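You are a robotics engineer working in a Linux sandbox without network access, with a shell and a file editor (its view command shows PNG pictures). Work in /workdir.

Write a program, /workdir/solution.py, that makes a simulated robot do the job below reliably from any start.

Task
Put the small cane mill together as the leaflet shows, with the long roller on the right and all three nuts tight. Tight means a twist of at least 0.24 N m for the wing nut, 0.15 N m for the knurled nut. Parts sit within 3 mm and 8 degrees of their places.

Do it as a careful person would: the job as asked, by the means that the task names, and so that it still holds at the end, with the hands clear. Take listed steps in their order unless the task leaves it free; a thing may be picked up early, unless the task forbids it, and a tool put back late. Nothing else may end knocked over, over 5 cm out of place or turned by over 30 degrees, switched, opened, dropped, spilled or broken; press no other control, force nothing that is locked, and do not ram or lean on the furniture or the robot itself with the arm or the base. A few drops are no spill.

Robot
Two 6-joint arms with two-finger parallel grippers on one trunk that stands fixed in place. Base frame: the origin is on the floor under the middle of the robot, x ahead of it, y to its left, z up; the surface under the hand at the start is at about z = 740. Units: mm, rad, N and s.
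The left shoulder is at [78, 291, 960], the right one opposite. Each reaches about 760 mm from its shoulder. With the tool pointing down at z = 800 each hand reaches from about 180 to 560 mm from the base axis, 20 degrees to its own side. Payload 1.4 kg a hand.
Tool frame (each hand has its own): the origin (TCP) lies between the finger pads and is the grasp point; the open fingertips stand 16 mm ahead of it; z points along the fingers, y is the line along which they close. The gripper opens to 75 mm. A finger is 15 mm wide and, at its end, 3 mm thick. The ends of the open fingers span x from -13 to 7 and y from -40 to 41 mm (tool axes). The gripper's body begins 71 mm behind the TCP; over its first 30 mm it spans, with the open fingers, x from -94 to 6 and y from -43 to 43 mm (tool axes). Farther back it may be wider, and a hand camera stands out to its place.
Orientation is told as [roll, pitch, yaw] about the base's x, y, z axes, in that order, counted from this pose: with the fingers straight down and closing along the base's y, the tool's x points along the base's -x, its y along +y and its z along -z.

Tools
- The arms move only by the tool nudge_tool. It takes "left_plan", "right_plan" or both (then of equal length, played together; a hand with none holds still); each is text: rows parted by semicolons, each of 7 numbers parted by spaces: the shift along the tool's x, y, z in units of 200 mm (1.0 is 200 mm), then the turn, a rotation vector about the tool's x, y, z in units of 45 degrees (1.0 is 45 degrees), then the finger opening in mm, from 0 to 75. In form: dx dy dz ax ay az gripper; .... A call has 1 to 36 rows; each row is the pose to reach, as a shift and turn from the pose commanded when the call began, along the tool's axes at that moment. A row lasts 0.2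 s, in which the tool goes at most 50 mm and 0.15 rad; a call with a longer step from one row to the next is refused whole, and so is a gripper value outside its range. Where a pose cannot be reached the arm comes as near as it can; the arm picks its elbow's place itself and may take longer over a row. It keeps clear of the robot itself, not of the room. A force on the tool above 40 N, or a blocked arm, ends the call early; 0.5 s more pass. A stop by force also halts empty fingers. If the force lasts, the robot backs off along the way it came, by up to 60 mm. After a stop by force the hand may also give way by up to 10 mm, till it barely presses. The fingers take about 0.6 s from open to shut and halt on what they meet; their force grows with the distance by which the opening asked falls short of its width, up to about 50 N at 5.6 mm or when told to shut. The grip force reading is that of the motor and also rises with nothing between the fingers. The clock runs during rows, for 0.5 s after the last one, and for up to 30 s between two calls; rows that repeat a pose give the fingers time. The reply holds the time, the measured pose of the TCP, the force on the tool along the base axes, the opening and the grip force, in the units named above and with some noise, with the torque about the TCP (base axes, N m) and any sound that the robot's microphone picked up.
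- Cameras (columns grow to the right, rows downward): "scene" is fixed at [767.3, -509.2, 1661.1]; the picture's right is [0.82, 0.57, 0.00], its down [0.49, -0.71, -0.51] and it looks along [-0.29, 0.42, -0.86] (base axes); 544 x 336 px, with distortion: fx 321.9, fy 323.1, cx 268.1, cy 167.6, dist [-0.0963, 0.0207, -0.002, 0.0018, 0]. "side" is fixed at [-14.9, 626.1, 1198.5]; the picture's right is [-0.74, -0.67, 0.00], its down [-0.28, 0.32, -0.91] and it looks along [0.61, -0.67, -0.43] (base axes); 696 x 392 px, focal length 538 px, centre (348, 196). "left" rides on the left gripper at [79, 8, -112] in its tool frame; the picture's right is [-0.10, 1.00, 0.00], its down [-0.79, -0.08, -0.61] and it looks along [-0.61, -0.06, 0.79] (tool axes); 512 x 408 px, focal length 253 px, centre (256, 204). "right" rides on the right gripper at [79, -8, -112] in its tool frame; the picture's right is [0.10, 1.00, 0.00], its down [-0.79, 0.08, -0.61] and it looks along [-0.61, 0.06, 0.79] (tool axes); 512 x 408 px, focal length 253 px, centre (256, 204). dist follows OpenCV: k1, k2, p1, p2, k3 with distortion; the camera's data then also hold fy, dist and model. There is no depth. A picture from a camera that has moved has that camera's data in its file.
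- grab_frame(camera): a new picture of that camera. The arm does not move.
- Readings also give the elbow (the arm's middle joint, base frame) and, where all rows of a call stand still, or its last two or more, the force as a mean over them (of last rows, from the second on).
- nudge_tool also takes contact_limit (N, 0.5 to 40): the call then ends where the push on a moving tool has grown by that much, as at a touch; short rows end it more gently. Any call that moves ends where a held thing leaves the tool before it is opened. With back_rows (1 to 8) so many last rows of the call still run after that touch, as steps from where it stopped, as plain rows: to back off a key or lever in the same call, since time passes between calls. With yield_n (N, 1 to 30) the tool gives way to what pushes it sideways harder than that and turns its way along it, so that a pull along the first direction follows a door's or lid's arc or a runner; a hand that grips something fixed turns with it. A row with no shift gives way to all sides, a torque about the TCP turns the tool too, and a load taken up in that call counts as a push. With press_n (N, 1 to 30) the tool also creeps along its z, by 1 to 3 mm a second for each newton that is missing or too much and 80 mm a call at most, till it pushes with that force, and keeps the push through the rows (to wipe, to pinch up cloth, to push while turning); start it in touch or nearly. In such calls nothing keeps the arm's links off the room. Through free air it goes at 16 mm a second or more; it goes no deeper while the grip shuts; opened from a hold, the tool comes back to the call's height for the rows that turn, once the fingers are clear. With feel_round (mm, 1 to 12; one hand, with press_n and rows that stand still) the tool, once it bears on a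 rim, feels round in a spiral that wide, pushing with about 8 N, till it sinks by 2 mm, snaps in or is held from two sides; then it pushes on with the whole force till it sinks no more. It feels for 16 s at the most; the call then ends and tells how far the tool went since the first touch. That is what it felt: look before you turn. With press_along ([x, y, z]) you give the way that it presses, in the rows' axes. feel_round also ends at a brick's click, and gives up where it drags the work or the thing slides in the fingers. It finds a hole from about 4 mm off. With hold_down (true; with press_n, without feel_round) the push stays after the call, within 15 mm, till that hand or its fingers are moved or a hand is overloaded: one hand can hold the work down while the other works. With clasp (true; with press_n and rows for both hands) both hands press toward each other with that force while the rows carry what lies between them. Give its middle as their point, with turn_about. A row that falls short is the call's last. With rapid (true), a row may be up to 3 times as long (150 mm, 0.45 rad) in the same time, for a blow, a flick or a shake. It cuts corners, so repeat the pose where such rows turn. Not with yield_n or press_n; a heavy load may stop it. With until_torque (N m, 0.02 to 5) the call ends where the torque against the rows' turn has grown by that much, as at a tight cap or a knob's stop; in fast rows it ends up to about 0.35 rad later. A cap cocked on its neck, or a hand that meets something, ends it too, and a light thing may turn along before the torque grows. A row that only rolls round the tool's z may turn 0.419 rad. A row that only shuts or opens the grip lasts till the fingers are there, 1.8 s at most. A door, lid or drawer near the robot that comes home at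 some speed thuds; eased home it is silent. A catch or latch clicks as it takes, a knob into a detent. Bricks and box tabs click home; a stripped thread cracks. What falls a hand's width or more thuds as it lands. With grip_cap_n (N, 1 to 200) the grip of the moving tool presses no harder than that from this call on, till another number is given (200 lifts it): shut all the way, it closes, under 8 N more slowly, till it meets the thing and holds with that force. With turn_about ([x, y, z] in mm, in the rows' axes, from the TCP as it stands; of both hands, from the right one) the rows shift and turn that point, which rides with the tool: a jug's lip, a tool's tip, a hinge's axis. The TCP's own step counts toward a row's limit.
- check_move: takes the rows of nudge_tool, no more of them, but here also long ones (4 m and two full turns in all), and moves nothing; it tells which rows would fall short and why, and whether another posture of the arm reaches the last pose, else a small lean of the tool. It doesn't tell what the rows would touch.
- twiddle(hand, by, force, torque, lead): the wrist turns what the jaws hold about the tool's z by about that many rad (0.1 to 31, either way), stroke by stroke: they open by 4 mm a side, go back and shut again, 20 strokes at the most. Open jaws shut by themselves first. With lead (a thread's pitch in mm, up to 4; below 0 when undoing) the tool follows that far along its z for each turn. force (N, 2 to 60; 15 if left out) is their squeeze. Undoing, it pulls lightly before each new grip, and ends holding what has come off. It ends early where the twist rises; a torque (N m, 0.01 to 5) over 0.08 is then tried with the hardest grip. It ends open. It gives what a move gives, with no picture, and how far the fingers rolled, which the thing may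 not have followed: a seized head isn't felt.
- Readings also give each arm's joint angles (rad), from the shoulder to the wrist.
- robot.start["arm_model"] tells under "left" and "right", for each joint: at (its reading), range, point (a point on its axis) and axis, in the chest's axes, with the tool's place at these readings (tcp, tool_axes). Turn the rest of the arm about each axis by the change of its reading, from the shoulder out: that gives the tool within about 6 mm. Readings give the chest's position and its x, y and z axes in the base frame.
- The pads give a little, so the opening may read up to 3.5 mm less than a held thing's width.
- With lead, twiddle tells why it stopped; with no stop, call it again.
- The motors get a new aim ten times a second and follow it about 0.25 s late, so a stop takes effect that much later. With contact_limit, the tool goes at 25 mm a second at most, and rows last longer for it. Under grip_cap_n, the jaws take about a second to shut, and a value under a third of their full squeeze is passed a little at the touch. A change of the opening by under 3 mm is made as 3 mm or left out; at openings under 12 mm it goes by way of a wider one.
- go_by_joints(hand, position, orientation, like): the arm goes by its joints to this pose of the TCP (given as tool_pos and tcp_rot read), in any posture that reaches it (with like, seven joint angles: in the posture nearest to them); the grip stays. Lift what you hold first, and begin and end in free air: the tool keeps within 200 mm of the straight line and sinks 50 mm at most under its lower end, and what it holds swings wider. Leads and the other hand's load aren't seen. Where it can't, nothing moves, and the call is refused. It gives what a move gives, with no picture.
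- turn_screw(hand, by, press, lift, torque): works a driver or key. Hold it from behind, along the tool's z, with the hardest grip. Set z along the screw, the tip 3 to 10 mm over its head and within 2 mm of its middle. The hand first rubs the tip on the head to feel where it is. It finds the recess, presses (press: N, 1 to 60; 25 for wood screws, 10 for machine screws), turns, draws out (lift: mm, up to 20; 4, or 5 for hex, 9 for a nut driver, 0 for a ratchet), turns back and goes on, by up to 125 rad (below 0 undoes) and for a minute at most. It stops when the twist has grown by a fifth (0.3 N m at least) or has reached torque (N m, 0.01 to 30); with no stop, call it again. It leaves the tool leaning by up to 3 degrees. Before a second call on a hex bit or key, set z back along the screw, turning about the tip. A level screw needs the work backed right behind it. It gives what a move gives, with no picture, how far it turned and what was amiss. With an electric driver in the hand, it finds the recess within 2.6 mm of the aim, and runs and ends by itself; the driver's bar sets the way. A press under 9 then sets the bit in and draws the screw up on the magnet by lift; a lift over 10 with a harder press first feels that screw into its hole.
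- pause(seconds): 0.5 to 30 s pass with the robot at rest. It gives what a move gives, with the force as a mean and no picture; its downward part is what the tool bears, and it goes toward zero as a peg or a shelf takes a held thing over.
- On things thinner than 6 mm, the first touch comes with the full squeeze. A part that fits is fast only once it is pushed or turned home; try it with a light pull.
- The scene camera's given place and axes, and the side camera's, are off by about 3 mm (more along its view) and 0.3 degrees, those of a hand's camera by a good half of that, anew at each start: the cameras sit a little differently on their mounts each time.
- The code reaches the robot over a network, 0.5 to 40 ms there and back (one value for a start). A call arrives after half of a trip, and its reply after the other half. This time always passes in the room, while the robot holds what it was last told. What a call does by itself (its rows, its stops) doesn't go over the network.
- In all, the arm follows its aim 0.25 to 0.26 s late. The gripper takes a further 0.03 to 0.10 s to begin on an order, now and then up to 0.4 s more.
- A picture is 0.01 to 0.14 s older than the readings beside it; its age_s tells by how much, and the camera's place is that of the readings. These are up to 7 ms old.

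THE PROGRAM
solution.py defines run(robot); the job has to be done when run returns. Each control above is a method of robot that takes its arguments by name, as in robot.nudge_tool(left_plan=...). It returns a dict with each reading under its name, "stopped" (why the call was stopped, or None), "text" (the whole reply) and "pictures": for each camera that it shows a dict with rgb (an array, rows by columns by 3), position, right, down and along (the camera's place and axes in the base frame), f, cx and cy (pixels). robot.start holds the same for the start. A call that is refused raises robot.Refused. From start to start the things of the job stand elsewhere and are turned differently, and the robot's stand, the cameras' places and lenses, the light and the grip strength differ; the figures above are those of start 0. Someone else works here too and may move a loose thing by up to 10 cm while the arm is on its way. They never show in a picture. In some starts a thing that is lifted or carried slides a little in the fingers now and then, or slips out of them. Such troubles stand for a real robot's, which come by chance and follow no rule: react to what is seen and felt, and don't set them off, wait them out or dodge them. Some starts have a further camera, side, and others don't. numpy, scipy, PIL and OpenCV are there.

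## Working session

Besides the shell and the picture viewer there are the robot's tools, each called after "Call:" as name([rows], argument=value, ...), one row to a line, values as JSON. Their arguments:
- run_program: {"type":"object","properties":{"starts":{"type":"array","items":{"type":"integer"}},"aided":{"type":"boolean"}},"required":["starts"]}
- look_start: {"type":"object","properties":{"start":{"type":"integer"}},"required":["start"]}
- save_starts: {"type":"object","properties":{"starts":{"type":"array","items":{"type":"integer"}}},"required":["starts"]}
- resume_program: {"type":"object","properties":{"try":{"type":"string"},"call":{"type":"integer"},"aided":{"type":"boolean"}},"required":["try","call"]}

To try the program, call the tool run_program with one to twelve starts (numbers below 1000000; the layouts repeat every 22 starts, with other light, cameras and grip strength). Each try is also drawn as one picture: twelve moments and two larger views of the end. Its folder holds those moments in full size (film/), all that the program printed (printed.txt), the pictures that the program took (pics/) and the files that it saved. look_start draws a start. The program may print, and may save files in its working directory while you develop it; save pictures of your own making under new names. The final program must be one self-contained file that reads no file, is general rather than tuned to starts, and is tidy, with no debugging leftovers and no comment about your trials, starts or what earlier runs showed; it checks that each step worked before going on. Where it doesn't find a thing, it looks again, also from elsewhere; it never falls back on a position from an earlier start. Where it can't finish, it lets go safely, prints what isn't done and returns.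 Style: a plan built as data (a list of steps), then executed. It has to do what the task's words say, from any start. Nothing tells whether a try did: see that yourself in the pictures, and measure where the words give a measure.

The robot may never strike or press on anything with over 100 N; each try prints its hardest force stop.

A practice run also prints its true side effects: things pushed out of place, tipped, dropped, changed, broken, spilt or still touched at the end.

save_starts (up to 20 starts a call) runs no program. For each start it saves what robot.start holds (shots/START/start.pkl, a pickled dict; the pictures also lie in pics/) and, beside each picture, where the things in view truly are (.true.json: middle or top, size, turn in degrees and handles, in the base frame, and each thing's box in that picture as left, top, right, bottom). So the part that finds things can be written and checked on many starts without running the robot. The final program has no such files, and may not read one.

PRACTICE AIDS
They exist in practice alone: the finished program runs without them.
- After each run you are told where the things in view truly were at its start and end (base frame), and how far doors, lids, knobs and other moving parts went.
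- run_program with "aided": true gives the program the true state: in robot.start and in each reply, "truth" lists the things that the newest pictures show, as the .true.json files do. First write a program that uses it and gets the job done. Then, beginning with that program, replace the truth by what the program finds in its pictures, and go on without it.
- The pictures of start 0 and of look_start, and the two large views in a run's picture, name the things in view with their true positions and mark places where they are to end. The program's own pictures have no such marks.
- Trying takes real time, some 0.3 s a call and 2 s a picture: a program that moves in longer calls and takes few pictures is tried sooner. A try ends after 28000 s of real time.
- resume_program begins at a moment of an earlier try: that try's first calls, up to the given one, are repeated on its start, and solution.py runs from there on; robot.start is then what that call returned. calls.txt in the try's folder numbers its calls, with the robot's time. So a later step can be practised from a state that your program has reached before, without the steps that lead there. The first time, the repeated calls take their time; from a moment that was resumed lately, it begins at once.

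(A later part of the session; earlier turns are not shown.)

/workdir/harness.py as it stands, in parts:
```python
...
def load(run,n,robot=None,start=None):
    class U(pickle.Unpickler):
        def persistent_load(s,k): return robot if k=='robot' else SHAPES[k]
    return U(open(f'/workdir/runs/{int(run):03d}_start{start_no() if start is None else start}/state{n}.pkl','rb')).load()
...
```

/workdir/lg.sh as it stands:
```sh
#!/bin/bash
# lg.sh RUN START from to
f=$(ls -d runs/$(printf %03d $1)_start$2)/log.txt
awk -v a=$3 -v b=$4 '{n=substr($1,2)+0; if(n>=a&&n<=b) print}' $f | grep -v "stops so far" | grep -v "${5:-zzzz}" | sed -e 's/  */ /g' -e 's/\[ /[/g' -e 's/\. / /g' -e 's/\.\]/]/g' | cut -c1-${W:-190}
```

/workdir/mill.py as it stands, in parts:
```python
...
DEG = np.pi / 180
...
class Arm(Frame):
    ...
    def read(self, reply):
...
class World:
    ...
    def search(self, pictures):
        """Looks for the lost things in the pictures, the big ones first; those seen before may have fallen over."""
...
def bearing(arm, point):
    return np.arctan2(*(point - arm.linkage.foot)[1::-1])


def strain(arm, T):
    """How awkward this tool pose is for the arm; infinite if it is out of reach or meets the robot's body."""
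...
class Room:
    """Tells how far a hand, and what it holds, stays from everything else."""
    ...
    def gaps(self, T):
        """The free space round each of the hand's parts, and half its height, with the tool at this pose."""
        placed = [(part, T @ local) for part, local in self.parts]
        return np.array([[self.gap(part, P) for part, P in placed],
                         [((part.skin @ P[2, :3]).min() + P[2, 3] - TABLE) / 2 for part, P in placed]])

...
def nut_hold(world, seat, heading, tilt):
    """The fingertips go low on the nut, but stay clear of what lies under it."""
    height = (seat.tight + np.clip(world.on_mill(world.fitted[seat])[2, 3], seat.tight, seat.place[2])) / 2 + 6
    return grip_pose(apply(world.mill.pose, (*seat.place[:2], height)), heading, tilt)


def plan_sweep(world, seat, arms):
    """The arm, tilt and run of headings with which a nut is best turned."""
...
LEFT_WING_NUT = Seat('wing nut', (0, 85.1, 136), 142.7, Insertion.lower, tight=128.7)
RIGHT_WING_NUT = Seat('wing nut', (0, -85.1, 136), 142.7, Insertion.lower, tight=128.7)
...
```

```bash
cd /workdir; ./lg.sh 62 40 1735 1775 "miss [0-9]" | cut -c1-160;  ./lg.sh 62 40 1850 1965 "ease\|glide\|miss [0-9]" | cut -c1-140; cat src/75_grips.py
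```

```text
#1735 2936s look l knurled nut OK 0.60/88 mill 0.62 [-0.3 -23.7 168.9] lean 0.7 yaw 30 
#1735 2936s ===== 19 hold the crank
#1737 2942s travel r [300 -380 1020] miss [2 1 2] cpu 0.3 sim 6
#1739 2946s travel l [606 5 961] miss [2 2 -2] cpu 0.5 sim 3
#1740 2946s look l crank OK 0.67/260 mill 0.00 [-0.2 -24.2 150.7] lean 7.2 yaw 45 
#1741 2948s glide l moved [-4.3 -0.3 -29.1] F [0.7 0 0.6] open 43.8
#1742 2952s ease l miss [0.7 -0.3 -0.9] [0.1 0.3 0.2] trail [-2 -1 4 -5 -7 2] w 0.0 q3 1.41
#1743 2952s look l crank OK 0.82/260 mill 0.00 [-0.2 -24.4 150.6] lean 7.2 yaw 44 
#1744 2955s ease l miss [-0.4 -0.6 1.5] [0 0.1 0 ] trail [-2 -0 5 -8 -7 2] w 0.0 q3 1.41
#1745 2955s look l crank OK 0.82/260 mill 0.00 [-0.2 -24.3 150.6] lean 7.2 yaw 44 
#1746 2958s ease l miss [-0.7 0.5 -0.9] [0 0.1 -0.1] trail [-2 0 4 -8 -7 2] w 0.0 q3 1.42
#1747 2958s look l crank OK 0.82/259 mill 0.00 [-0.2 -24.3 150.6] lean 7.2 yaw 44 
#1748 2960s set_grip l 0.0 moved [1 0.8 0.6] F [2.9 -0.9 -0.1] open 21.0
#1749 2962s glide l moved [-4.1 0.3 1 ] F [-2.6 2.1 -2.2] open 20.8
#1749 2962s ===== 20 tighten the knurled nut
#1751 2967s travel r [537 -88 968] miss [-1 -2 -16] cpu 0.3 sim 6
#1752 2967s look r knurled nut uns OK 0.45/135 mill 0.49 [0.1 -23.8 168.2] lean 0.3 yaw 22 
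#1753 2969s glide r moved [-3.3 1.3 -12 ] F [-9.1 -2.5 -5 ] open 44.0
#1754 2972s ease r miss [2.4 0.4 5.9] [0.3 -1.1 -0.1] trail [-7 3 9 -9 -1 -3] w 0.0 q3 0.83
#1755 2972s look r knurled nut uns OK 0.54/133 mill 0.50 [0.3 -23.8 168.9] lean 0.1 yaw 24 
#1756 2975s ease r miss [0.4 -0.2 -2.9] [-0 -0.1 0 ] trail [-7 3 4 -4 -2 -3] w 0.0 q3 0.84
#1757 2975s look r knurled nut uns OK 0.36/132 mill 0.55 [0.5 -24 169.3] lean 0.3 yaw 26 
#1759 2982s drag r moved [-3.4 10.7 0.8] turn -120 F [-12.1 -11.6 0.3] M [0.2 -0.02 0.14] open 23.2
#1762 2991s ease r miss [-0.9 0 -2.6] [-0.2 0.8 -0 ] trail [-7 -0 8 -8 -2 -3] w 0.0 q3 0.81
#1763 2992s STOPPED stopped in row 1 (left hand): the held thing left the tool; the commanded pose is now the measured one
#1766 2999s STOPPED stopped in row 18 (right hand): the torque grew by the amount asked; the commanded pose is now the measured one
#1768 3001s drag r moved [-3.2 8.3 0.5] turn -107 F [-2.1 -2 0.1] M [0.2 -0.06 0.17] open 24.4
#1769 3002s drag r moved [-1.3 2.8 0.8] turn -6 F [-11.4 -9.8 0.3] M [0.31 0.08 0.22] open 24.4
#1772 3011s ease r miss [1.5 -0.6 0.9] [0.1 -0.2 0 ] trail [-7 -1 10 -9 -1 -2] w 0.0 q3 0.82
#1774 3013s drag r moved [-0.7 0.5 0.2] turn -7 F [15.6 2.4 4.6] M [0.02 0.09 0.13] open 24.4
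#1775 3014s drag r moved [-1.2 0.5 0 ] turn -7 F [14.1 2.6 4.9] M [0.03 0.09 0.19] open 24.4
#1852 3201s drag r moved [-6.4 10.5 0.4] turn -120 F [-12.2 -10 1.6] M [0.02 0.08 0.15] open 24.6
#1857 3216s drag r moved [-7.1 13.5 0.4] turn -120 F [-12.7 -10.6 -0.5] M [0.23 -0.06 0.16] open 24.4
#1862 3227s STOPPED stopped in row 4 (right hand): the torque grew by the amount asked; the commanded pose is now the measured one
#1864 3229s drag r moved [-2.3 0.8 0.3] turn -5 F [4.5 1.1 0.3] M [0.1 0.16 0.14] open 23.2
#1865 3230s drag r moved [-0.8 0.2 -0.2] turn -6 F [15.2 2.1 4.4] M [-0.1 0.51 0.52] open 23.2
#1866 3231s drag r moved [-1.6 -0.3 0.6] turn -7 F [14.2 2.6 4.6] M [-0.03 0.46 0.45] open 23.2
#1867 3232s drag r moved [-0.6 0.3 -0.1] turn -7 F [12.4 2.4 4 ] M [0.02 0.23 0.16] open 23.2
#1868 3232s drag r moved [-0.4 0.1 -0.2] turn -7 F [12.1 2.8 3.8] M [-0.07 0.28 0.27] open 23.2
#1869 3233s drag r moved [-0.7 0.5 0.3] turn -7 F [11.8 2.4 3.8] M [-0.03 0.3 0.24] open 23.2
#1870 3234s drag r moved [-0.4 1.2 0.2] turn -7 F [10.6 2.2 4.1] M [-0.1 0.25 0.19] open 23.2
#1871 3235s drag r moved [0 1.1 -0.2] turn -7 F [11.5 4.1 4.3] M [0 0.27 0.16] open 23.2
#1872 3236s drag r moved [-0.9 0.6 0.2] turn -7 F [9.1 3.1 3.4] M [0.01 0.25 0.16] open 23.2
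#1873 3237s drag r moved [-0.8 1.4 0.1] turn -7 F [-9.5 -6.4 0.8] M [0.12 0.14 0.16] open 23.2
#1874 3238s drag r moved [-0.2 0.9 -0 ] turn -7 F [-8.8 -9.2 0.5] M [0.1 0.08 0.16] open 23.2
#1875 3239s drag r moved [0.6 1.1 0.1] turn -7 F [-8.5 -7.2 0.9] M [0.08 0.11 0.17] open 23.2
#1876 3240s drag r moved [0.5 1 -0.2] turn -7 F [-9.7 -9.1 1.1] M [0.19 0.09 0.16] open 23.2
#1877 3241s drag r moved [0.3 1.1 0.1] turn -7 F [-10 -9.4 1.4] M [0.21 0.14 0.16] open 23.2
#1878 3242s drag r moved [0.5 0.5 -0.3] turn -7 F [-8.9 -10.3 0.1] M [0.15 0.07 0.29] open 23.2
#1879 3243s drag r moved [0.2 0.9 0.2] turn -7 F [-7.1 -8.7 0.6] M [0.36 0.18 0.42] open 23.2
#1880 3244s drag r moved [0.1 0.8 0.4] turn -7 F [-11.1 -12.3 -0.1] M [0.46 0.2 0.43] open 23.2
#1884 3253s look r knurled nut uns OK 0.49/133 mill 0.52 [0.2 -23.8 164.5] lean 0.8 yaw -9 
#1886 3255s drag r moved [-0.8 0.1 0.2] turn -6 F [15.8 2.2 5.1] M [0.02 0.07 0.16] open 24.6
#1887 3256s drag r moved [-0.4 0.2 0.2] turn -7 F [11 2 3.9] M [0.05 0.05 0.12] open 24.6
#1888 3257s drag r moved [-0.7 0.6 0 ] turn -7 F [13.1 2.1 4.7] M [0 0.06 0.15] open 24.6
#1889 3258s drag r moved [-1.5 0.5 -0.1] turn -7 F [13 3 4.7] M [-0.05 0.13 0.15] open 24.6
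#1890 3259s drag r moved [-0.2 0.6 0.1] turn -7 F [12.5 2.3 3.7] M [-0.02 0.12 0.15] open 24.6
#1891 3260s drag r moved [-1 0.6 -0.1] turn -7 F [12.4 3.4 3.7] M [0.01 0.18 0.15] open 24.6
#1892 3261s drag r moved [-1 1.1 0.1] turn -7 F [12.9 4.5 3.3] M [-0.03 0.2 0.14] open 24.6
#1893 3262s drag r moved [-0.6 0.4 0.1] turn -7 F [11.5 3.7 3.1] M [-0.02 0.18 0.15] open 24.6
#1894 3263s drag r moved [-0.5 1.1 0.3] turn -7 F [4.5 1 2.4] M [0.04 0.01 0.14] open 24.6
#1895 3264s drag r moved [-0.5 0.6 0.2] turn -7 F [-7.9 -6.1 1 ] M [0.04 -0.01 0.14] open 24.6
#1896 3265s drag r moved [0.4 1.3 0.1] turn -7 F [-9.9 -6.6 0.4] M [0.06 -0.03 0.14] open 24.6
#1897 3266s drag r moved [0.2 1 -0.3] turn -7 F [-10.6 -7.5 -0.1] M [0.04 0.01 0.15] open 24.6
#1898 3266s drag r moved [0.1 0.6 -0.2] turn -7 F [-9.8 -8.6 -0.2] M [0.05 -0.04 0.13] open 24.6
#1899 3267s drag r moved [-0.2 1.1 0 ] turn -7 F [-9.5 -8.3 -0.3] M [0.08 0.02 0.17] open 24.6
#1900 3268s drag r moved [0.1 0.8 -0.1] turn -7 F [-10.3 -9.6 -0.3] M [0.14 -0.01 0.12] open 24.6
#1901 3269s drag r moved [0.5 0.5 0.4] turn -7 F [-9.1 -9.4 -0.1] M [0.16 -0.07 0.16] open 24.6
#1902 3270s drag r moved [-0.4 0.5 -0.1] turn -6 F [-11.4 -11 -0.6] M [0.1 0.05 0.11] open 24.6
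#1908 3288s drag r moved [-3.8 10.7 0.7] turn -120 F [-11 -11.2 -0.3] M [0.21 0.01 0.16] open 23.2
#1916 3313s drag r moved [-5.5 9.1 0.4] turn -120 F [-12.4 -12.7 0 ] M [0.12 0.02 0.12] open 24.4
#1923 3334s drag r moved [-5.5 12.4 0.6] turn -120 F [-11.1 -11.7 0.8] M [0.13 0.07 0.15] open 24.6
#1929 3352s STOPPED stopped in row 8 (right hand): the torque grew by the amount asked; the commanded pose is now the measured one
#1931 3353s drag r moved [-3.8 3.4 -0.1] turn -39 F [-0.1 -0.2 0.1] M [0.12 -0.02 -0.03] open 23.2
#1932 3354s drag r moved [-0.1 1.8 0.2] turn -5 F [13.4 3 4 ] M [0.03 0.23 0.57] open 23.2
#1933 3355s drag r moved [-0.3 0.8 0.2] turn -6 F [12.9 3.2 3.4] M [0.12 0.2 0.73] open 23.2
#1937 3362s look r knurled nut uns OK 0.53/129 mill 0.52 [0.4 -23.7 163.3] lean 0.7 yaw -177 
#1939 3365s drag r moved [0.7 2.4 0.2] turn -5 F [15.6 3.2 4.2] M [0.05 0.35 0.55] open 23.2
#1940 3366s drag r moved [-0.5 0.3 -0.4] turn -7 F [14 2.9 3.8] M [0.04 0.05 0.34] open 23.2
#1941 3366s drag r moved [-0.2 0.4 0.1] turn -7 F [14.7 3.1 2.8] M [0.08 0.1 0.36] open 23.2
#1942 3367s drag r moved [-0.8 0.4 0.3] turn -7 F [12.6 2.5 2.1] M [0.05 0.04 0.35] open 23.2
#1943 3368s drag r moved [-0.4 0.4 -0 ] turn -7 F [12.3 2.9 2.8] M [0.1 0.08 0.41] open 23.2
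#1944 3369s drag r moved [-0.5 0.5 0.3] turn -7 F [13.2 3.6 2.6] M [-0.07 0.16 0.36] open 23.2
#1945 3370s drag r moved [0.1 0.8 0.1] turn -5 F [13.9 2.2 3.3] M [0.1 0.3 0.98] open 23.6
#1948 3373s set_grip r 44.0 moved [-0.1 0.1 -0 ] F [0.8 0.7 0.8] open 43.6
#1949 3373s look r knurled nut uns OK 0.65/126 mill 0.47 [0.2 -23.6 163.1] lean 0.6 yaw 138 
#1951 3378s lift r 36.0 moved [-0.6 -1.2 35.3] F [1.6 -0.3 -1 ] open 43.6
#1951 3378s ===== 21 let go of the crank
#1953 3381s set_grip l 40.4 moved [0.6 0.3 0.1] F [2.4 -1.7 -0.3] open 40.0
#1954 3384s lift l 48.0 moved [0.2 0.6 43.9] F [-0.2 -1.1 -1.3] open 40.0
#1956 3392s travel l [300 380 1020] miss [2 -2 -1] cpu 0.5 sim 8
#1956 3392s ===== 22 turn the crank as the leaflet shows it
#1958 3396s travel r [537 -88 965] miss [-0 1 -1] cpu 0.5 sim 4
#1959 3396s look r knurled nut uns OK 0.34/138 mill 0.37 [0.6 -23.4 164.3] lean 0.8 yaw 134 
#1961 3398s look r crank NO 0.13/100 mill 0.48 [0.5 -24.4 149.9] lean 5.1 yaw 45 
#1962 3398s look r crank uns NO 0.09/111 mill 0.49 [0.5 -24.4 149.9] lean 5.1 yaw 45 
#1962 3398s TROUBLE the crank is not where it was @ confirm < turn_crank
#1965 3406s travel r [300 -380 1020] miss [0 2 0] cpu 0.4 sim 5
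# ------------------------------------------------------------------------------------- grips

# Where the fingertips go on a thing, the tool's headings that come to the same there, the width that
# the fingers meet and how far that may vary, the tilts in degrees that keep the hand off the rest of
# it, how far the fingertips reach past the point, and the tool's roll.  All is in the thing's own axes.
Grip = namedtuple('Grip', 'point headings width leeway tilts depth roll', defaults=[3.5, range(0, 71, 5), 0, 0])
ROUND, SQUARE = tuple(np.arange(24) * 15 * DEG), tuple(np.arange(4) * QUARTER)
GRIPS = {
    'strainer': [Grip((0, 0, 17), ROUND, 28.6)],
    'bush': [Grip((0, 0, 16.3), ROUND, 25.2)],
    'short roller': [Grip((0, 0, 88), SQUARE, 8.2)],
    'long roller': [Grip((0, 0, 92), SQUARE, 8.2)],
    'plate': [Grip((0, 0, 2.5), SQUARE[::2], 32)],
    'wing nut': [Grip((0, 0, 4), SQUARE[::2], 15.5)],
    'gear': [Grip((0, 0, 14), SQUARE, 17)],
    'crank': [Grip((42, 0, 4), (0,), 11, tilts=range(20, 71, 5)), Grip((42, 0, 4), (np.pi,), 11)],
    'knurled nut': [Grip((0, 0, 4), ROUND, 25)],
}
KNOB_GRIPS = [Grip((102.1, 0, 28), (heading,), 22.4) for heading in ROUND]
# These will do for moving a thing on the table, but are not exact enough for fitting it.
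ROUGH_GRIPS = {'crank': KNOB_GRIPS, 'gear': [Grip((0, 0, 14), ROUND, 21, 7)]}
FROM_ABOVE, FROM_BELOW = range(-125, 126, 5), range(140, 236, 5)
BARREL = [Grip((0, 0, 45), ROUND, 43.6, 3.5, range(-180, 180, 5), 8),
          Grip((0, 0, 41.6), tuple(np.arange(72) * 5 * DEG), 55.3, 3.5, both(90), -9, QUARTER)]
FALLEN_GRIPS = {
    'strainer': [Grip((0, 0, 20), ROUND, 28.6, 3.5, FROM_ABOVE, 5), Grip((0, 0, 10), ROUND, 28.6, 3.5, FROM_BELOW, 5)],
    'bush': [Grip((0, 0, 15.5), ROUND, 25.2, 3.5, FROM_ABOVE, 4), Grip((0, 0, 4), ROUND, 16.5, 3.5, FROM_BELOW, 3.5)],
    'short roller': BARREL,
    'long roller': BARREL,
    'wing nut': [Grip((0, 0, 16), (QUARTER, -QUARTER), 36, 3.5, FROM_ABOVE, 2)],
    'crank': [Grip((102.1, 0, 34), (heading,), 22.4, 3.5, FROM_ABOVE, 4) for heading in ROUND],
    'knurled nut': [Grip((0, 0, 8), ROUND, 25, 3.5, FROM_ABOVE, 3)],
}
WEIGHTS = {'short roller': 5.5, 'long roller': 5.6, 'plate': 4.0, 'crank': 1.3, 'gear': 0.8, 'bush': 0.4}
GAPE = 18
Hold = namedtuple('Hold', 'arm grip tilt')
Carry = namedtuple('Carry', 'cost arm grip tilt tool goal', defaults=[None] * 5)


def table_grips(thing):
    return FALLEN_GRIPS[thing.kind] if fallen(thing.pose) else GRIPS[thing.kind] + ROUGH_GRIPS.get(thing.kind, [])


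@functools.cache
def tool_poses(grip):
    """All the tilts of a grip, and the tool's poses for them."""
    ways = list(itertools.product(grip.headings, grip.tilts))
    poses = [grip_pose(grip.point, heading, tilt * DEG) @ flat_pose(z=grip.depth, yaw=grip.roll) for heading, tilt in ways]
    return np.array([tilt for _, tilt in ways]), np.array(poses)


class Place:
    """The ways to hold a thing that stands at one of these poses, and what each costs."""

    def __init__(self, world, thing, poses, grips, care=1, rise=40):
        self.rooms = {(arm, width): Room(world, arm, width + GAPE, thing, alone=True)
                      for arm in world.arms for width in {grip.width for grip in grips}}
        self.options, self.chosen, self.poses, self.grips = {}, {}, poses, grips
        for arm, grip, S in itertools.product(world.arms, grips, poses):
            tilts, tools = tool_poses(grip)
            tools, across = S @ tools, rot_z(bearing(arm, apply(S, grip.point)))[:, 1]
            usable = (abs(tilt_of(tools) - 16 * DEG) < 55 * DEG) & (abs(tools[:, 2, 1]) < 0.55) & (tools[:, :3, 1] @ across > -0.2)
            for tilt, T in zip(tilts[usable], tools[usable]):
                failures = sum(tried.arm is arm and abs(tried.tilt - tilt) < 8 for tried in world.tried)
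                cost = care * max(strain(arm, T), strain(arm, shifted(T, rise * UP))) + 0.5 * failures ** 2
                if cost < np.inf:
                    cost += ((tilt_of(T) - 0.4) / 0.4) ** 2 / 2 + (T[2, 1] / 0.2) ** 2
                    self.options.setdefault(Hold(arm, grip, tilt), []).append((cost, T))

    def least(self, hold):
        return min(cost for cost, _ in self.options[hold])

    def best(self, hold):
        """The cost, with the room round the hand counted in, and the tool's pose."""
        if hold not in self.chosen:
            self.chosen[hold] = cheapest(self.options[hold], self.rooms[hold.arm, hold.grip.width].crowding)
        return self.chosen[hold]


def place_of(world, thing, grips):
    return Place(world, thing, [upright(thing.pose)], grips)


def plan_carry(start, end):
    """The best way to carry a thing from one place to another; the tool's pose is in the thing's axes."""
    def extra(hold):
        return sum(place.best(hold)[0] - place.least(hold) for place in (start, end))

    cost, hold = cheapest([(start.least(hold) + end.least(hold), hold) for hold in start.options if hold in end.options], extra)
    if hold is None:
        return Carry(np.inf)
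    tool = inverse(start.poses[0]) @ start.best(hold)[1]
    return Carry(cost, *hold, tool, end.best(hold)[1] @ inverse(tool))


def plan_hold(place):
    """The best way to hold a thing where it is."""
    carry = plan_carry(place, place)
    if not carry.arm:
        raise Trouble('no hand can get at it')
    return carry


def free_spots(world, thing, lie):
    """Poses with room round them in which a thing that lies so can be put down, the handiest first."""
    if 'roller' in thing.kind and not fallen(lie):
        holes = [world.block.pose @ pose(hole) for hole in HOLES]
        return (T for T in holes if all(np.linalg.norm(other.position - T[:3, 3]) > 20 for other in world.things if other is not thing))
    room, handy = Room(world, world.left, ignore=thing, alone=True), 330 if fallen(thing.pose) else 390
    spots = [flat_pose(x, y, TABLE, yaw) @ lie
             for x in range(340, 560, 50) for y in range(-420, 421, 60) for yaw in yaws(thing.kind, 30 * DEG, lie)]

    def remoteness(T):
        middle = apply(T, thing.shape.centre)
        reach = min(np.linalg.norm((middle - arm.linkage.foot)[:2]) for arm in world.arms)
        return abs(reach - handy) + 0.3 * np.linalg.norm(middle - thing.position)

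    return (T for T in sorted(spots, key=remoteness) if room.gap(thing.shape, T) > 30)


def plan_relay(world, thing, end, bound):
    """The first leg of a carry by way of the table, if both legs together cost less than the bound."""
    start, best = place_of(world, thing, table_grips(thing)), None
    for count, T in enumerate(free_spots(world, thing, lie_of(thing))):
        if best and bound < 4 + count / 6:
            break
        onward = plan_carry(Place(world, thing, [T], end.grips), end).cost
        leg = onward < bound and plan_carry(start, Place(world, thing, [T], start.grips))
        if leg and leg.cost + onward < bound:
            best, bound = leg, leg.cost + onward
    return best


def plan_next(world, thing, end, may_relay):
    """The next carry on a thing's way to this place, and whether it gets there; what has fallen is first turned back."""
    if fallen(thing.pose):
        end = Place(world, thing, list(itertools.islice(free_spots(world, thing, lie_of(thing, True)), 150)), table_grips(thing))
    carry = plan_carry(place_of(world, thing, end.grips), end)
    leg = may_relay and carry.cost > 8 and plan_relay(world, thing, end, carry.cost - 4)
    if not leg and not carry.arm:
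        raise Trouble(f'no hand can carry the {thing.kind} on')
    return leg or carry, not leg and not fallen(thing.pose)


Sweep = namedtuple('Sweep', 'arm first last tilt')
NUT_GAPE = {'wing nut': 54, 'knurled nut': 44}


def nut_hold(world, seat, heading, tilt):
    """The fingertips go low on the nut, but stay clear of what lies under it."""
    height = (seat.tight + np.clip(world.on_mill(world.fitted[seat])[2, 3], seat.tight, seat.place[2])) / 2 + 6
    return grip_pose(apply(world.mill.pose, (*seat.place[:2], height)), heading, tilt)


def plan_sweep(world, seat, arms):
    """The arm, tilt and run of headings with which a nut is best turned."""
    options, nut = [], world.fitted[seat]
    for arm, tilt in itertools.product(arms, np.array([26, 32, 38, 46, 54]) * DEG):
        room = Room(world, arm, NUT_GAPE[nut.kind], nut, alone=not world.steadying)
        headings = bearing(arm, nut.position) + np.arange(60, -61, -5) * DEG
        tools = [nut_hold(world, seat, heading, tilt) for heading in headings]
        free = [strain(arm, T) < 2.2 and (room.gaps(T)[0] > [0, 0, 12, 12]).all() for T in tools]
        for usable, run in itertools.groupby(zip(free, headings), lambda pair: pair[0]):
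            run = [heading for _, heading in run]
            if usable and len(run) > 6:
                options.append((run[0] - run[-1] - 1.5 * abs(tilt - 32 * DEG), Sweep(arm, run[0], run[-1], tilt)))
    if not options:
        raise Trouble(f'no hand can turn the {nut.kind}')
    return max(options, key=lambda option: option[0])[1]
```

```bash
cd /workdir; cat src/70_routes.py; cat runs/062_start40/states.txt | tr '\n' ';'
```

```text
# ------------------------------------------------------------------------------------ routes

def grip_pose(point, heading, tilt):
    """The tool's pose with the middle of its fingertips at this point."""
    R = tool_axes(heading, tilt)
    return pose(point - R @ NIB, R)


def bearing(arm, point):
    return np.arctan2(*(point - arm.linkage.foot)[1::-1])


def strain(arm, T):
    """How awkward this tool pose is for the arm; infinite if it is out of reach or meets the robot's body."""
    q = arm.linkage.solve(shifted(T, -arm.errors[6:9])) - arm.errors[:6]
    ends = np.minimum(q - Linkage.LOW, Linkage.HIGH - q)
    if arm.linkage.room(q) < 0.08 or (apply(T, [(92, 0, -128), (-100, 0, -150)])[:, 0] < [190, 245]).any():
        return np.inf
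    return (max(0, 1.15 - q[2]) / 0.25) ** 2 + ((np.maximum(0.25 - ends, 0) / 0.15) ** 2).sum() + 0.3 * (q[4] - QUARTER) ** 2


def hand_parts(arm, opening):
    return [(part.shape, pose((0, side * opening, 0))) for part, side in zip(arm.parts, (-0.5, 0.5, 0, 0))]


class Room:
    """Tells how far a hand, and what it holds, stays from everything else."""

    REACH = 40.0
    LEAST = np.array([[-0.4, -0.4, 8, 8], [-0.3, -0.3, 4, 4]])
    COMFORT = np.array([[12, 12, 28, 28], [0, 0, 14, 14]])

    def __init__(self, world, arm, opening=None, ignore=None, alone=False):
        self.parts = hand_parts(arm, opening or arm.opening)
        if arm.held and arm.held is not ignore:
            self.parts.append((arm.held.shape, arm.held.local))
        others = [] if alone else arm.partner.parts
        self.bodies = [(thing.shape, inverse(thing.pose)) for thing in world.things + others
                       if thing is not arm.held and thing is not ignore]

    def reserve(self, arm, opening, T):
        """Keeps free the place that another hand will take at this pose."""
        self.bodies += [(shape, inverse(T @ local)) for shape, local in hand_parts(arm, opening)]

    def gap(self, part, P):
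        least = self.REACH
        for shape, back in self.bodies:
            if np.linalg.norm(apply(back @ P, part.centre) - shape.centre) < shape.radius + part.radius + least:
                least = min(least, shape.gap(apply(back @ P, part.skin), max(least, 0)))
        return least

    def gaps(self, T):
        """The free space round each of the hand's parts, and half its height, with the tool at this pose."""
        placed = [(part, T @ local) for part, local in self.parts]
        return np.array([[self.gap(part, P) for part, P in placed],
                         [((part.skin @ P[2, :3]).min() + P[2, 3] - TABLE) / 2 for part, P in placed]])

    def crowding(self, T):
        gaps = self.gaps(T)[:, :4]
        return np.inf if (gaps < self.LEAST).any() else ((np.maximum(self.COMFORT - gaps, 0) / 7) ** 2).sum()


def ranked(options, extra):
    """The (cost, choice) pairs, cheapest first, once each choice's extra cost is added; that is worked out only as needed."""
    queue = sorted((cost, index, False, choice) for index, (cost, choice) in enumerate(options))
    while queue and queue[0][0] < np.inf:
        cost, index, complete, choice = heapq.heappop(queue)
        if complete:
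            yield cost, choice
        else:
            heapq.heappush(queue, (cost + extra(choice), index, True, choice))


def cheapest(options, extra):
    return next(ranked(options, extra), (np.inf, None))


def stride(arm, a, b, pace):
    """Postures from a to b, at most about this many millimetres apart and closer at both ends."""
    step = difference(arm.linkage.forward(a), arm.linkage.forward(b))
    count = int(1.5 * max(np.linalg.norm(step[:3]), 250 * np.linalg.norm(step[3:]), 200 * abs(b - a).max()) / pace) + 1
    return [a + (b - a) * (1 - np.cos(angle)) / 2 for angle in np.linspace(0, np.pi, count + 1)[1:]]


def raised(arm, q, level):
    """A posture with the tool lifted to this height, and drawn in as far as that takes."""
    T = arm.true_pose(q)
    if level < T[2, 3] + 5:
        return q
    inward = unit((arm.linkage.foot - T[:3, 3]) * [1, 1, 0])
    postures = [arm.posture(shifted(T, (level - T[2, 3]) * UP + way * inward)) for way in range(0, 150, 10)]
    return Linkage.within(next((each for each in postures if each[2] > min(q[2], 0.75)), postures[-1]), 0.07)


def backed_off(arm, q):
    """A posture with the tool drawn back along the fingers and out to the arm's own side."""
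    T = arm.true_pose(q)
    return Linkage.within(arm.posture(shifted(T, -50 * T[:3, 2] + [0, -50 * arm.linkage.sign, 0])), 0.07)


def feasible(world, arm, postures, afterwards=()):
    """Asks the robot whether the arm can go through these postures, and the other arm then through those."""
    other = arm.partner
    postures = postures[::-1][::1 + len(postures) // 30][::-1]
    plans = arm.plan((q, arm.grip) for q in postures + postures[-1:] * len(afterwards))
    if afterwards:
        plans.update(other.plan((q, other.grip) for q in [other.aim] * len(postures) + afterwards))
    return not any('fall short' in key for key in world.robot.check_move(**plans))


def route(world, arm, goal, opening, afterwards):
    """The lowest way to a true pose that keeps clear of everything: the postures on the way up, and those after."""
    rooms, start, end = (Room(world, arm), Room(world, arm, opening)), arm.q, arm.posture(goal)
    ends = [(T[:3, 3], room.gaps(T)) for room, T in zip(rooms, (arm.pose, goal))]
    home = arm.posture(parking(arm))

    def postures(corners, pace):
        return [q for a, b in zip(corners, corners[1:]) if a is not b for q in stride(arm, a, b, pace)]

    def squeeze(legs):
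        worst = 0
        for room, q in ((room, q) for room, leg in zip(rooms, legs) for q in postures(leg, 22)):
            T = arm.true_pose(q)
            needed = np.min([gaps + 0.25 * np.linalg.norm(T[:3, 3] - at) - 3 for at, gaps in ends], 0)
            worst = max(worst, (np.minimum(needed, 22) - room.gaps(T)).max())
            if worst > 12:
                return np.inf
        return worst

    low, ways = min(at[2] for at, _ in ends), []
    for out, back in ((start, end), (backed_off(arm, start), end), (start, backed_off(arm, end))):
        for level, via in itertools.product(np.arange(low, max(low, 1080) + 1, 25), ([], [home])):
            cost, top = 0.01 * (level - low) + 3 * len(via) + 4 * (out is not start or back is not end), raised(arm, out, level)
            ways.append((cost, ([start, out, top], [top, *via, raised(arm, back, level), back, end])))
    for _, legs in itertools.islice(ranked(ways, squeeze), 8):
        up, onward = (postures(leg, 30) for leg in legs)
        if feasible(world, arm, up + onward, afterwards):
            return up, onward
    return None


def go_to_any(world, arm, choices, opening=None, afterwards=()):
    """Goes to the first of the (cost, pose) pairs to which there is a way; tells whether there was one."""
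    for _, goal in itertools.islice(choices, 8):
        way = route(world, arm, goal, opening, afterwards)
        if way:
            arm.follow(way[0] + way[1], [arm.grip] * len(way[0]) + [opening or arm.grip] * len(way[1]))
            return True
    return False


def travel(world, arm, goal, opening=None):
    if not go_to_any(world, arm, [(0, goal)], opening):
        raise Trouble(f'no free way for the {arm.side} arm')


def parking(arm):
    return pose((300, -380 * arm.linkage.sign, 1020), tool_axes(0, 0))


def parked(arm):
    return np.linalg.norm(arm.position - parking(arm)[:3, 3]) < 40


def park(world, arm):
    if arm is not world.steadying and not arm.held and not parked(arm):
        travel(world, arm, parking(arm), 75)


def overlook(world, arm, point, side=0, height=220):
    """Brings this arm's camera over a point on the table, which then shows clear of the fingers."""
    options, room = [], Room(world, arm, 75)
    for turn, tilt, extra in itertools.product(range(-60, 61, 20), range(-12, 55, 6), (0, 40, 80)):
        R = tool_axes(bearing(arm, point) + turn * DEG, tilt * DEG)
        sight, eye = R @ [-0.34, 0, 0.94], R @ arm.camera.local[:3, 3]
        T = pose(point + sight * (eye[2] + height + extra) / sight[2] - eye, R)
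        options.append((strain(arm, T) + abs(tilt - abs(side) / 2) / 15 + abs(turn - side) / 20 + extra / 40, T))
    return go_to_any(world, arm, ranked(options, lambda T: 0 if room.gaps(T).min() > 22 else np.inf), 75)


def watch(world, arm, point, depth=0):
    """Brings this arm's camera to where it sees the point well, while the other hand may go down by the depth."""
    other = arm.partner
    room, across = Room(world, arm, 75), unit(point - other.camera.position)
    screens = list(room.bodies)
    for rise in (-depth, 35):
        room.reserve(other, other.opening + GAPE, shifted(other.pose, rise * UP))
    ring = point + np.array([(12 * np.cos(a), 12 * np.sin(a), 3) for a in np.arange(8) * np.pi / 4])

    def view(T):
        eye = apply(T, arm.camera.local[:3, 3])
        hidden = sum(shape.hides(apply(back, ring), apply(back, eye), 2) for shape, back in screens) > 0
        least = min(room.gaps(T).min(), room.REACH)
        wrists = (each.linkage.chain(q)[1][3:5] for each, q in ((arm, arm.posture(T)), (other, other.q)))
        apart = cdist(*wrists).min()
        return np.inf if least < 18 or apart < 150 else 6 * hidden.mean() + (room.REACH - least) / 8 + max(0, 210 - apart) / 20

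    options = []
    for turn, tilt, ahead in itertools.product(range(-75, 76, 15), range(0, 61, 12), (80, 110, 140, 180)):
        R = tool_axes(bearing(arm, point) + turn * DEG, tilt * DEG)
        T = pose(point - ahead * R[:, 2], R)
        alike = unit(point - apply(T, arm.camera.local[:3, 3])) @ across
        options.append((strain(arm, T) / 2 + ahead / 50 + 5 * alike ** 2 + abs(tilt - 30) / 30, T))
    closer = np.array([-8, 8 * other.linkage.sign, 0])
    afterwards = [other.posture(shifted(other.pose, closer + rise * UP)) for rise in (0, 30, -depth)]
    return go_to_any(world, arm, ranked(options, view), 75, afterwards)


22 find the mill and its parts;58 put the strainer into the spout;102 press in the left bush;102 see that the left bush is home;143 press in the right bush;143 see that the right bush is home;197 stand the short roller on the left;197 see that the short roller is upright;249 stand the long roller on the right;249 see that the long roller is upright;307 lay the bridge plate on;361 put the left wing nut on;1331 tighten the left wing nut;1380 put the right wing nut on;1516 tighten the right wing nut;1566 put the left gear on;1614 put the right gear on;1695 put the crank on;1735 put the knurled nut on;1749 hold the crank;1951 tighten the knurled nut;1956 let go of the crank;
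```

```bash
cd /workdir; cat > sw.py <<'E'
from harness import *
import harness
class RR: n=0; clock=0
harness.R=RR()
w,k=load(62,1380,None,40)
for seat in (LEFT_WING_NUT,RIGHT_WING_NUT):
  nut=w.fitted[seat]
  s=plan_sweep(w,seat,w.arms); print(seat.place,s.arm.side,np.round(np.array(s[1:])/DEG))
  for arm in w.arms:
    room=Room(w,arm,54,nut,alone=True)
    print(arm.side,'bearing',bearing(arm,nut.position)/DEG)
    for tilt in (20,26,32,38,46,54):
        out=[]
        for d in range(100,-101,-10):
            T=nut_hold(w,seat,bearing(arm,nut.position)+d*DEG,tilt*DEG)
            g=room.gaps(T)[0]
            out.append('%4.1f%s'%(min(strain(arm,T),99),' ' if (g>[0,0,12,12]).all() else '*'))
        print(tilt,''.join(out))
E
python3 sw.py
```

```text
(0, 85.1, 136) left [ 26. -84.  38.]
left bearing -29.467046301380478
20 99.0 99.0 99.0 99.0 99.0 99.0 99.0 99.0 99.0 99.0 99.0 99.0 99.0 99.0 99.0 99.0 99.0 99.0 99.0 99.0 99.0 
26 99.0 99.0 99.0 99.0 99.0 99.0  4.3  2.4  1.6  1.2  1.1  1.2  1.5  2.4  4.1 99.0 99.0 99.0 99.0 99.0 99.0 
32 99.0 99.0 99.0 99.0 99.0  2.5  0.9  0.2  0.0  0.0  0.0  0.0  0.0  0.2  0.8  2.4 99.0 99.0 99.0 99.0 99.0 
38 99.0 99.0 99.0 99.0  3.2  0.6  0.1  0.0  0.0  0.0  0.0  0.0  0.0  0.0  0.1  0.6  3.0 99.0 99.0 99.0 99.0 
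46 99.0 99.0 99.0 99.0  1.0  0.2  0.1  0.1  0.0  0.0  0.0  0.0  0.0  0.0  0.1  0.1  0.9 99.0 99.0 99.0 99.0 
54 99.0 99.0 99.0  5.1  0.3  0.2  0.2  0.1  0.0  0.0  0.0  0.0  0.0  0.1  0.1  0.2  0.3  4.5 99.0 99.0 99.0 
right bearing 34.48381309578291
20 99.0 99.0 99.0 99.0 99.0 99.0 99.0 99.0 99.0 99.0 99.0 99.0 99.0 99.0 99.0 99.0 99.0 99.0 99.0 99.0 99.0 
26 99.0 99.0 99.0 99.0 99.0 99.0 99.0 99.0 99.0 99.0 99.0 99.0 99.0 99.0 99.0 99.0 99.0 99.0 99.0 99.0 99.0 
32 99.0 99.0 99.0 99.0 99.0 99.0 99.0  4.4  2.5  1.7  1.5  1.7  2.5  4.3 99.0 99.0 99.0 99.0 99.0 99.0 99.0 
38 99.0 99.0 99.0 99.0 99.0 99.0  2.1  0.6  0.2  0.0  0.0  0.0  0.2  0.6  2.1 99.0 99.0 99.0 99.0 99.0 99.0 
46 99.0 99.0 99.0 99.0*99.0* 1.4* 0.1* 0.1  0.0  0.0  0.0  0.0  0.0  0.1  0.1  1.4 99.0 99.0 99.0 99.0 99.0 
54 99.0 99.0 99.0 99.0* 3.1* 0.2* 0.1* 0.1  0.0  0.0  0.0  0.0  0.0  0.1  0.1  0.2  3.1 99.0 99.0 99.0 99.0 
(0, -85.1, 136) right [ 78. -42.  32.]
left bearing -42.76169849497281
20 99.0 99.0 99.0 99.0 99.0 99.0 99.0 99.0 99.0 99.0 99.0 99.0 99.0 99.0 99.0 99.0 99.0 99.0 99.0 99.0 99.0 
26 99.0 99.0 99.0 99.0 99.0 99.0 99.0 99.0 99.0 99.0 99.0 99.0 99.0 99.0 99.0 99.0 99.0 99.0 99.0 99.0 99.0 
32 99.0 99.0 99.0 99.0 99.0 99.0 99.0 99.0 99.0 99.0 99.0 99.0 99.0 99.0 99.0 99.0 99.0 99.0 99.0 99.0 99.0 
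38 99.0 99.0 99.0 99.0 99.0 99.0 99.0 99.0 99.0 99.0 99.0 99.0 99.0 99.0 99.0 99.0 99.0 99.0 99.0 99.0 99.0 
46 99.0 99.0 99.0 99.0 99.0 99.0 99.0 99.0  4.0  2.3  1.9* 2.3  4.0 99.0 99.0*99.0*99.0*99.0 99.0 99.0 99.0 
54 99.0 99.0 99.0 99.0 99.0 99.0  5.0  1.1  0.2  0.0  0.0* 0.0* 0.2  1.1  4.8*99.0*99.0*99.0 99.0*99.0*99.0 
right bearing 18.410640859757862
20 99.0 99.0 99.0  4.0  2.2  1.3  0.7  0.4  0.3  0.2  0.2  0.2  0.3  0.4  0.8  1.3  2.2  4.1 99.0 99.0 99.0 
26 99.0 99.0 99.0  2.1  0.7  0.2  0.0  0.0  0.0  0.0  0.0  0.0  0.0  0.0  0.0  0.2  0.8  2.1 99.0 99.0 99.0 
32 99.0 99.0  5.4  1.2  0.2  0.1  0.0  0.0  0.0  0.0  0.0  0.0  0.0  0.0  0.0  0.1  0.2  1.2  5.6 99.0 99.0 
38 99.0 99.0  4.8  0.6  0.1  0.1  0.1  0.0  0.0  0.0  0.0  0.0  0.0  0.0  0.1  0.1  0.1  0.7  5.0 99.0 99.0 
46 99.0 99.0  4.7  0.3  0.2  0.1  0.1  0.1  0.0  0.0  0.0  0.0  0.0  0.1  0.1  0.1  0.2* 0.4  4.9 99.0 99.0*
54 99.0 99.0 99.0  0.3  0.2  0.2  0.1  0.1  0.0  0.0  0.0  0.0  0.0  0.1  0.1  0.2  0.2* 0.3*99.0*99.0 99.0*
```

```bash
cd /workdir; cat > snug.py <<'E'
import glob,re,sys
for f in sorted(glob.glob('runs/0[56]*/log.txt')):
    if int(f[5:8])<53: continue
    t=open(f).read()
    for m in re.finditer(r'===== \d+ tighten the (left|right) wing nut\n(.*?)(?======|\Z)',t,re.S):
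        L=m.group(2).split('\n'); out=[]; on=False
        for l in L:
            d=re.search(r'drag .*turn (-?\d+) .*M \[ *\S+ +\S+ +(\S+?) *\] open (\S+)',l)
            if d:
                a,mz,o=int(d[1]),float(d[2]),float(d[3])
                if a>-100: on=True
                if on: out.append('%s%.2f%s'%('(%d)'%a if a<-12 else '',mz,'' if out and abs(o-last)<1.5 and out[-1][0]!='|' else '/%.0f'%o)); last=o
            k=re.search(r'look . wing nut.* (\d+\.?\d*) *\] lean \S+ yaw (-?\d+)',l)
            if k and on and out[-1][0]!='|': out.append('|y%s|'%k[2])
        print(f[5:-8],m[1][0],' '.join(out)[:420])
E
python3 snug.py
```

```text
053_start14 l (-32)0.00/16 0.18 0.20 0.17 0.21 0.20 0.18 0.21 0.20 0.24 0.22 0.18 |y119| 0.15/15 0.14 (-109)0.18/34 (-109)0.16/15 |y-104| (-108)0.14/15 (-109)0.18/35 (-109)0.17/16 (-109)0.15 (-109)0.18/35 |y7| (-109)0.11/16 (-109)0.17 (-110)0.15/35 (-109)0.18/16 (-109)0.13 |y108| (-110)0.17/35 (-109)0.13/15 (-109)0.15/14 (-109)0.18/34 (-80)0.03/14 0.68 0.85 |y-46| 0.49/15 0.39 0.86 |y-48|
053_start14 r (-80)0.07/14 0.47 0.49 0.60 0.77 |y-7| 0.49/15 0.37 0.80 |y-8|
053_start15 l 0.15/15 0.18 (-109)0.14/34 (-109)0.14/16 |y-104| (-109)0.13/14 (-110)0.15/34 (-109)0.17/16 (-109)0.11 (-109)0.16/35 |y8| (-109)0.17/15 (-109)0.16 (-110)0.10/35 (-109)0.09/15 (-109)0.10 |y116| (-109)0.12/35 (-109)0.17/15 (-109)0.12 (-96)0.07/35 0.60 0.69 |y14| 0.52/14 0.49 0.56 0.82 |y6| 0.48/14 0.42 0.86 |y5|
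053_start15 r (-83)0.08/6 0.58/3 |y-4| 0.51/14 0.44 0.69 0.88 |y-12| 0.51/15 0.39 0.91 |y-14|
053_start17 l (-86)0.08/14 0.64 0.73 |y-51| 0.47/14 0.37 0.82 |y-54|
053_start17 r (-82)0.10/14 0.48 0.56 0.65 0.80 |y-8| 0.47/15 0.38 0.85 |y-11|
062_start40 l (-82)0.08/6 0.83 |y127| 0.43/14 0.35 0.83 |y124| 0.71/4 |y122| 0.66/15 0.56 |y122| 0.48/14 0.34 |y122| 0.46/14 0.32 |y122| 0.41/14 0.35 |y122| 0.41/14 -0.02/0 |y121| 0.44/14 0.37 |y121| 0.47/14 0.36 |y121| 0.45/14 -0.04/0 |y120| 0.66/3 |y120| 0.51/14 0.35 |y119| 0.41/14 0.34 |y119| 0.45/15 0.33 |y119| 0.66/4 |y118| 0.44/14 0.35 |y118| 0.43/14 0.32 |y118| 0.02/35 0.52 0.16 -0.26/22 |y124| 0.43/14 0.39 0.93 |y121| 0.47
062_start40 r (-46)0.02/15 0.48 0.03 0.16 0.39 0.14 |y-177| 0.50/14 0.39 0.57 0.74 |y175| 0.48/15 0.39 0.75 |y172|
062_start41 l (-17)0.00/16 0.19 0.19 0.25 0.21 0.25 0.23 0.19 0.21 0.27 0.27 0.23 0.17 0.18 |y-61| 0.14/15 0.15 (-109)0.15/35 (-108)0.15/14 |y94| (-109)0.18/15 (-109)0.15/35 (-109)0.14/16 (-109)0.15 (-109)0.17/35 |y-174| (-109)0.18/16 (-109)0.14 (-109)0.20/35 (-109)0.22/15 (-109)0.17 |y-74| (-109)0.14/35 (-109)0.16/14 (-109)0.14 (-109)0.17/34 (-63)0.12/2 0.63 |y142| 0.53/14 0.41 0.71 |y139| 0.45/14 0.40 0.80 |y135|
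062_start41 r (-82)0.01/14 0.52 0.47 0.65 0.78 |y-7| 0.45/14 0.44 0.89 |y-11|
062_start42 l (-73)-0.02/14 0.52 0.55 0.68 0.87 |y133| 0.45/14 0.40 0.94 |y130|
062_start42 r (-82)0.05/7 0.74 |y-1| 0.52/14 0.46 0.75 |y-5| 0.57/14 0.41 0.76 |y-6|
062_start43 l (-24)0.06/16 0.64 0.83 |y-166| 0.55/15 0.42 0.88 |y-167|
062_start43 r (-17)0.07/15 0.68 0.80 |y-104| 0.48/14 0.37 0.76 |y-104|
```

```bash
cd /workdir; cat > snug2.py <<'E'
import glob,re,sys
for f in sorted(glob.glob('runs/0[3-6]*/log.txt')):
    t=open(f).read()
    for m in re.finditer(r'===== \d+ tighten the (left|right) wing nut\n(.*?)(?======|\Z)',t,re.S):
        k=re.findall(r'look (.) wing nut.* (\d+\.?\d*) *\] lean \S+ yaw (-?\d+)',m.group(2))
        if len(k)>2: print(f[5:-8],m[1][0],k[0],k[-1],(int(k[-1][2])-int(k[0][2])+90)%180-90)
E
python3 snug2.py
```

```text
042_start11 l ('l', '136.1', '151') ('l', '129.6', '-44') -15
042_start11 r ('r', '136.4', '15') ('r', '129.', '-14') -29
042_start19 l ('l', '136.9', '-30') ('l', '129.6', '-46') -16
042_start19 r ('r', '136.2', '16') ('r', '128.7', '-8') -24
042_start9 l ('l', '136.3', '151') ('l', '128.9', '133') -18
042_start9 r ('r', '136.5', '16') ('r', '128.8', '68') 52
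051_start10 l ('l', '137.', '30') ('l', '129.3', '4') -26
051_start10 r ('r', '136.8', '-164') ('r', '129.3', '-110') 54
051_start12 l ('l', '136.5', '-29') ('l', '128.8', '125') -26
051_start12 r ('r', '136.2', '16') ('r', '128.7', '150') -46
051_start13 l ('l', '137.1', '30') ('l', '129.3', '9') -21
051_start13 r ('r', '136.5', '16') ('r', '129.1', '167') -29
053_start14 l ('l', '137.', '-30') ('l', '129.1', '-48') -18
053_start14 r ('r', '136.7', '16') ('r', '129.5', '-8') -24
053_start15 l ('l', '137.2', '30') ('l', '129.2', '5') -25
053_start15 r ('r', '136.3', '16') ('r', '129.3', '-14') -30
053_start17 l ('l', '137.', '-29') ('l', '129.2', '-54') -25
053_start17 r ('r', '136.8', '16') ('r', '129.1', '-11') -27
062_start40 l ('l', '137.3', '150') ('l', '128.4', '109') -41
062_start40 r ('r', '136.5', '-164') ('r', '128.9', '172') -24
062_start41 l ('l', '137.5', '150') ('l', '129.8', '135') -15
062_start41 r ('r', '136.3', '15') ('r', '128.9', '-11') -26
062_start42 l ('l', '136.7', '150') ('l', '129.3', '130') -20
062_start42 r ('r', '136.2', '16') ('r', '129.', '-6') -22
062_start43 l ('l', '137.', '-151') ('l', '129.1', '-167') -16
062_start43 r ('r', '135.9', '-164') ('r', '128.6', '-104') 60
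```

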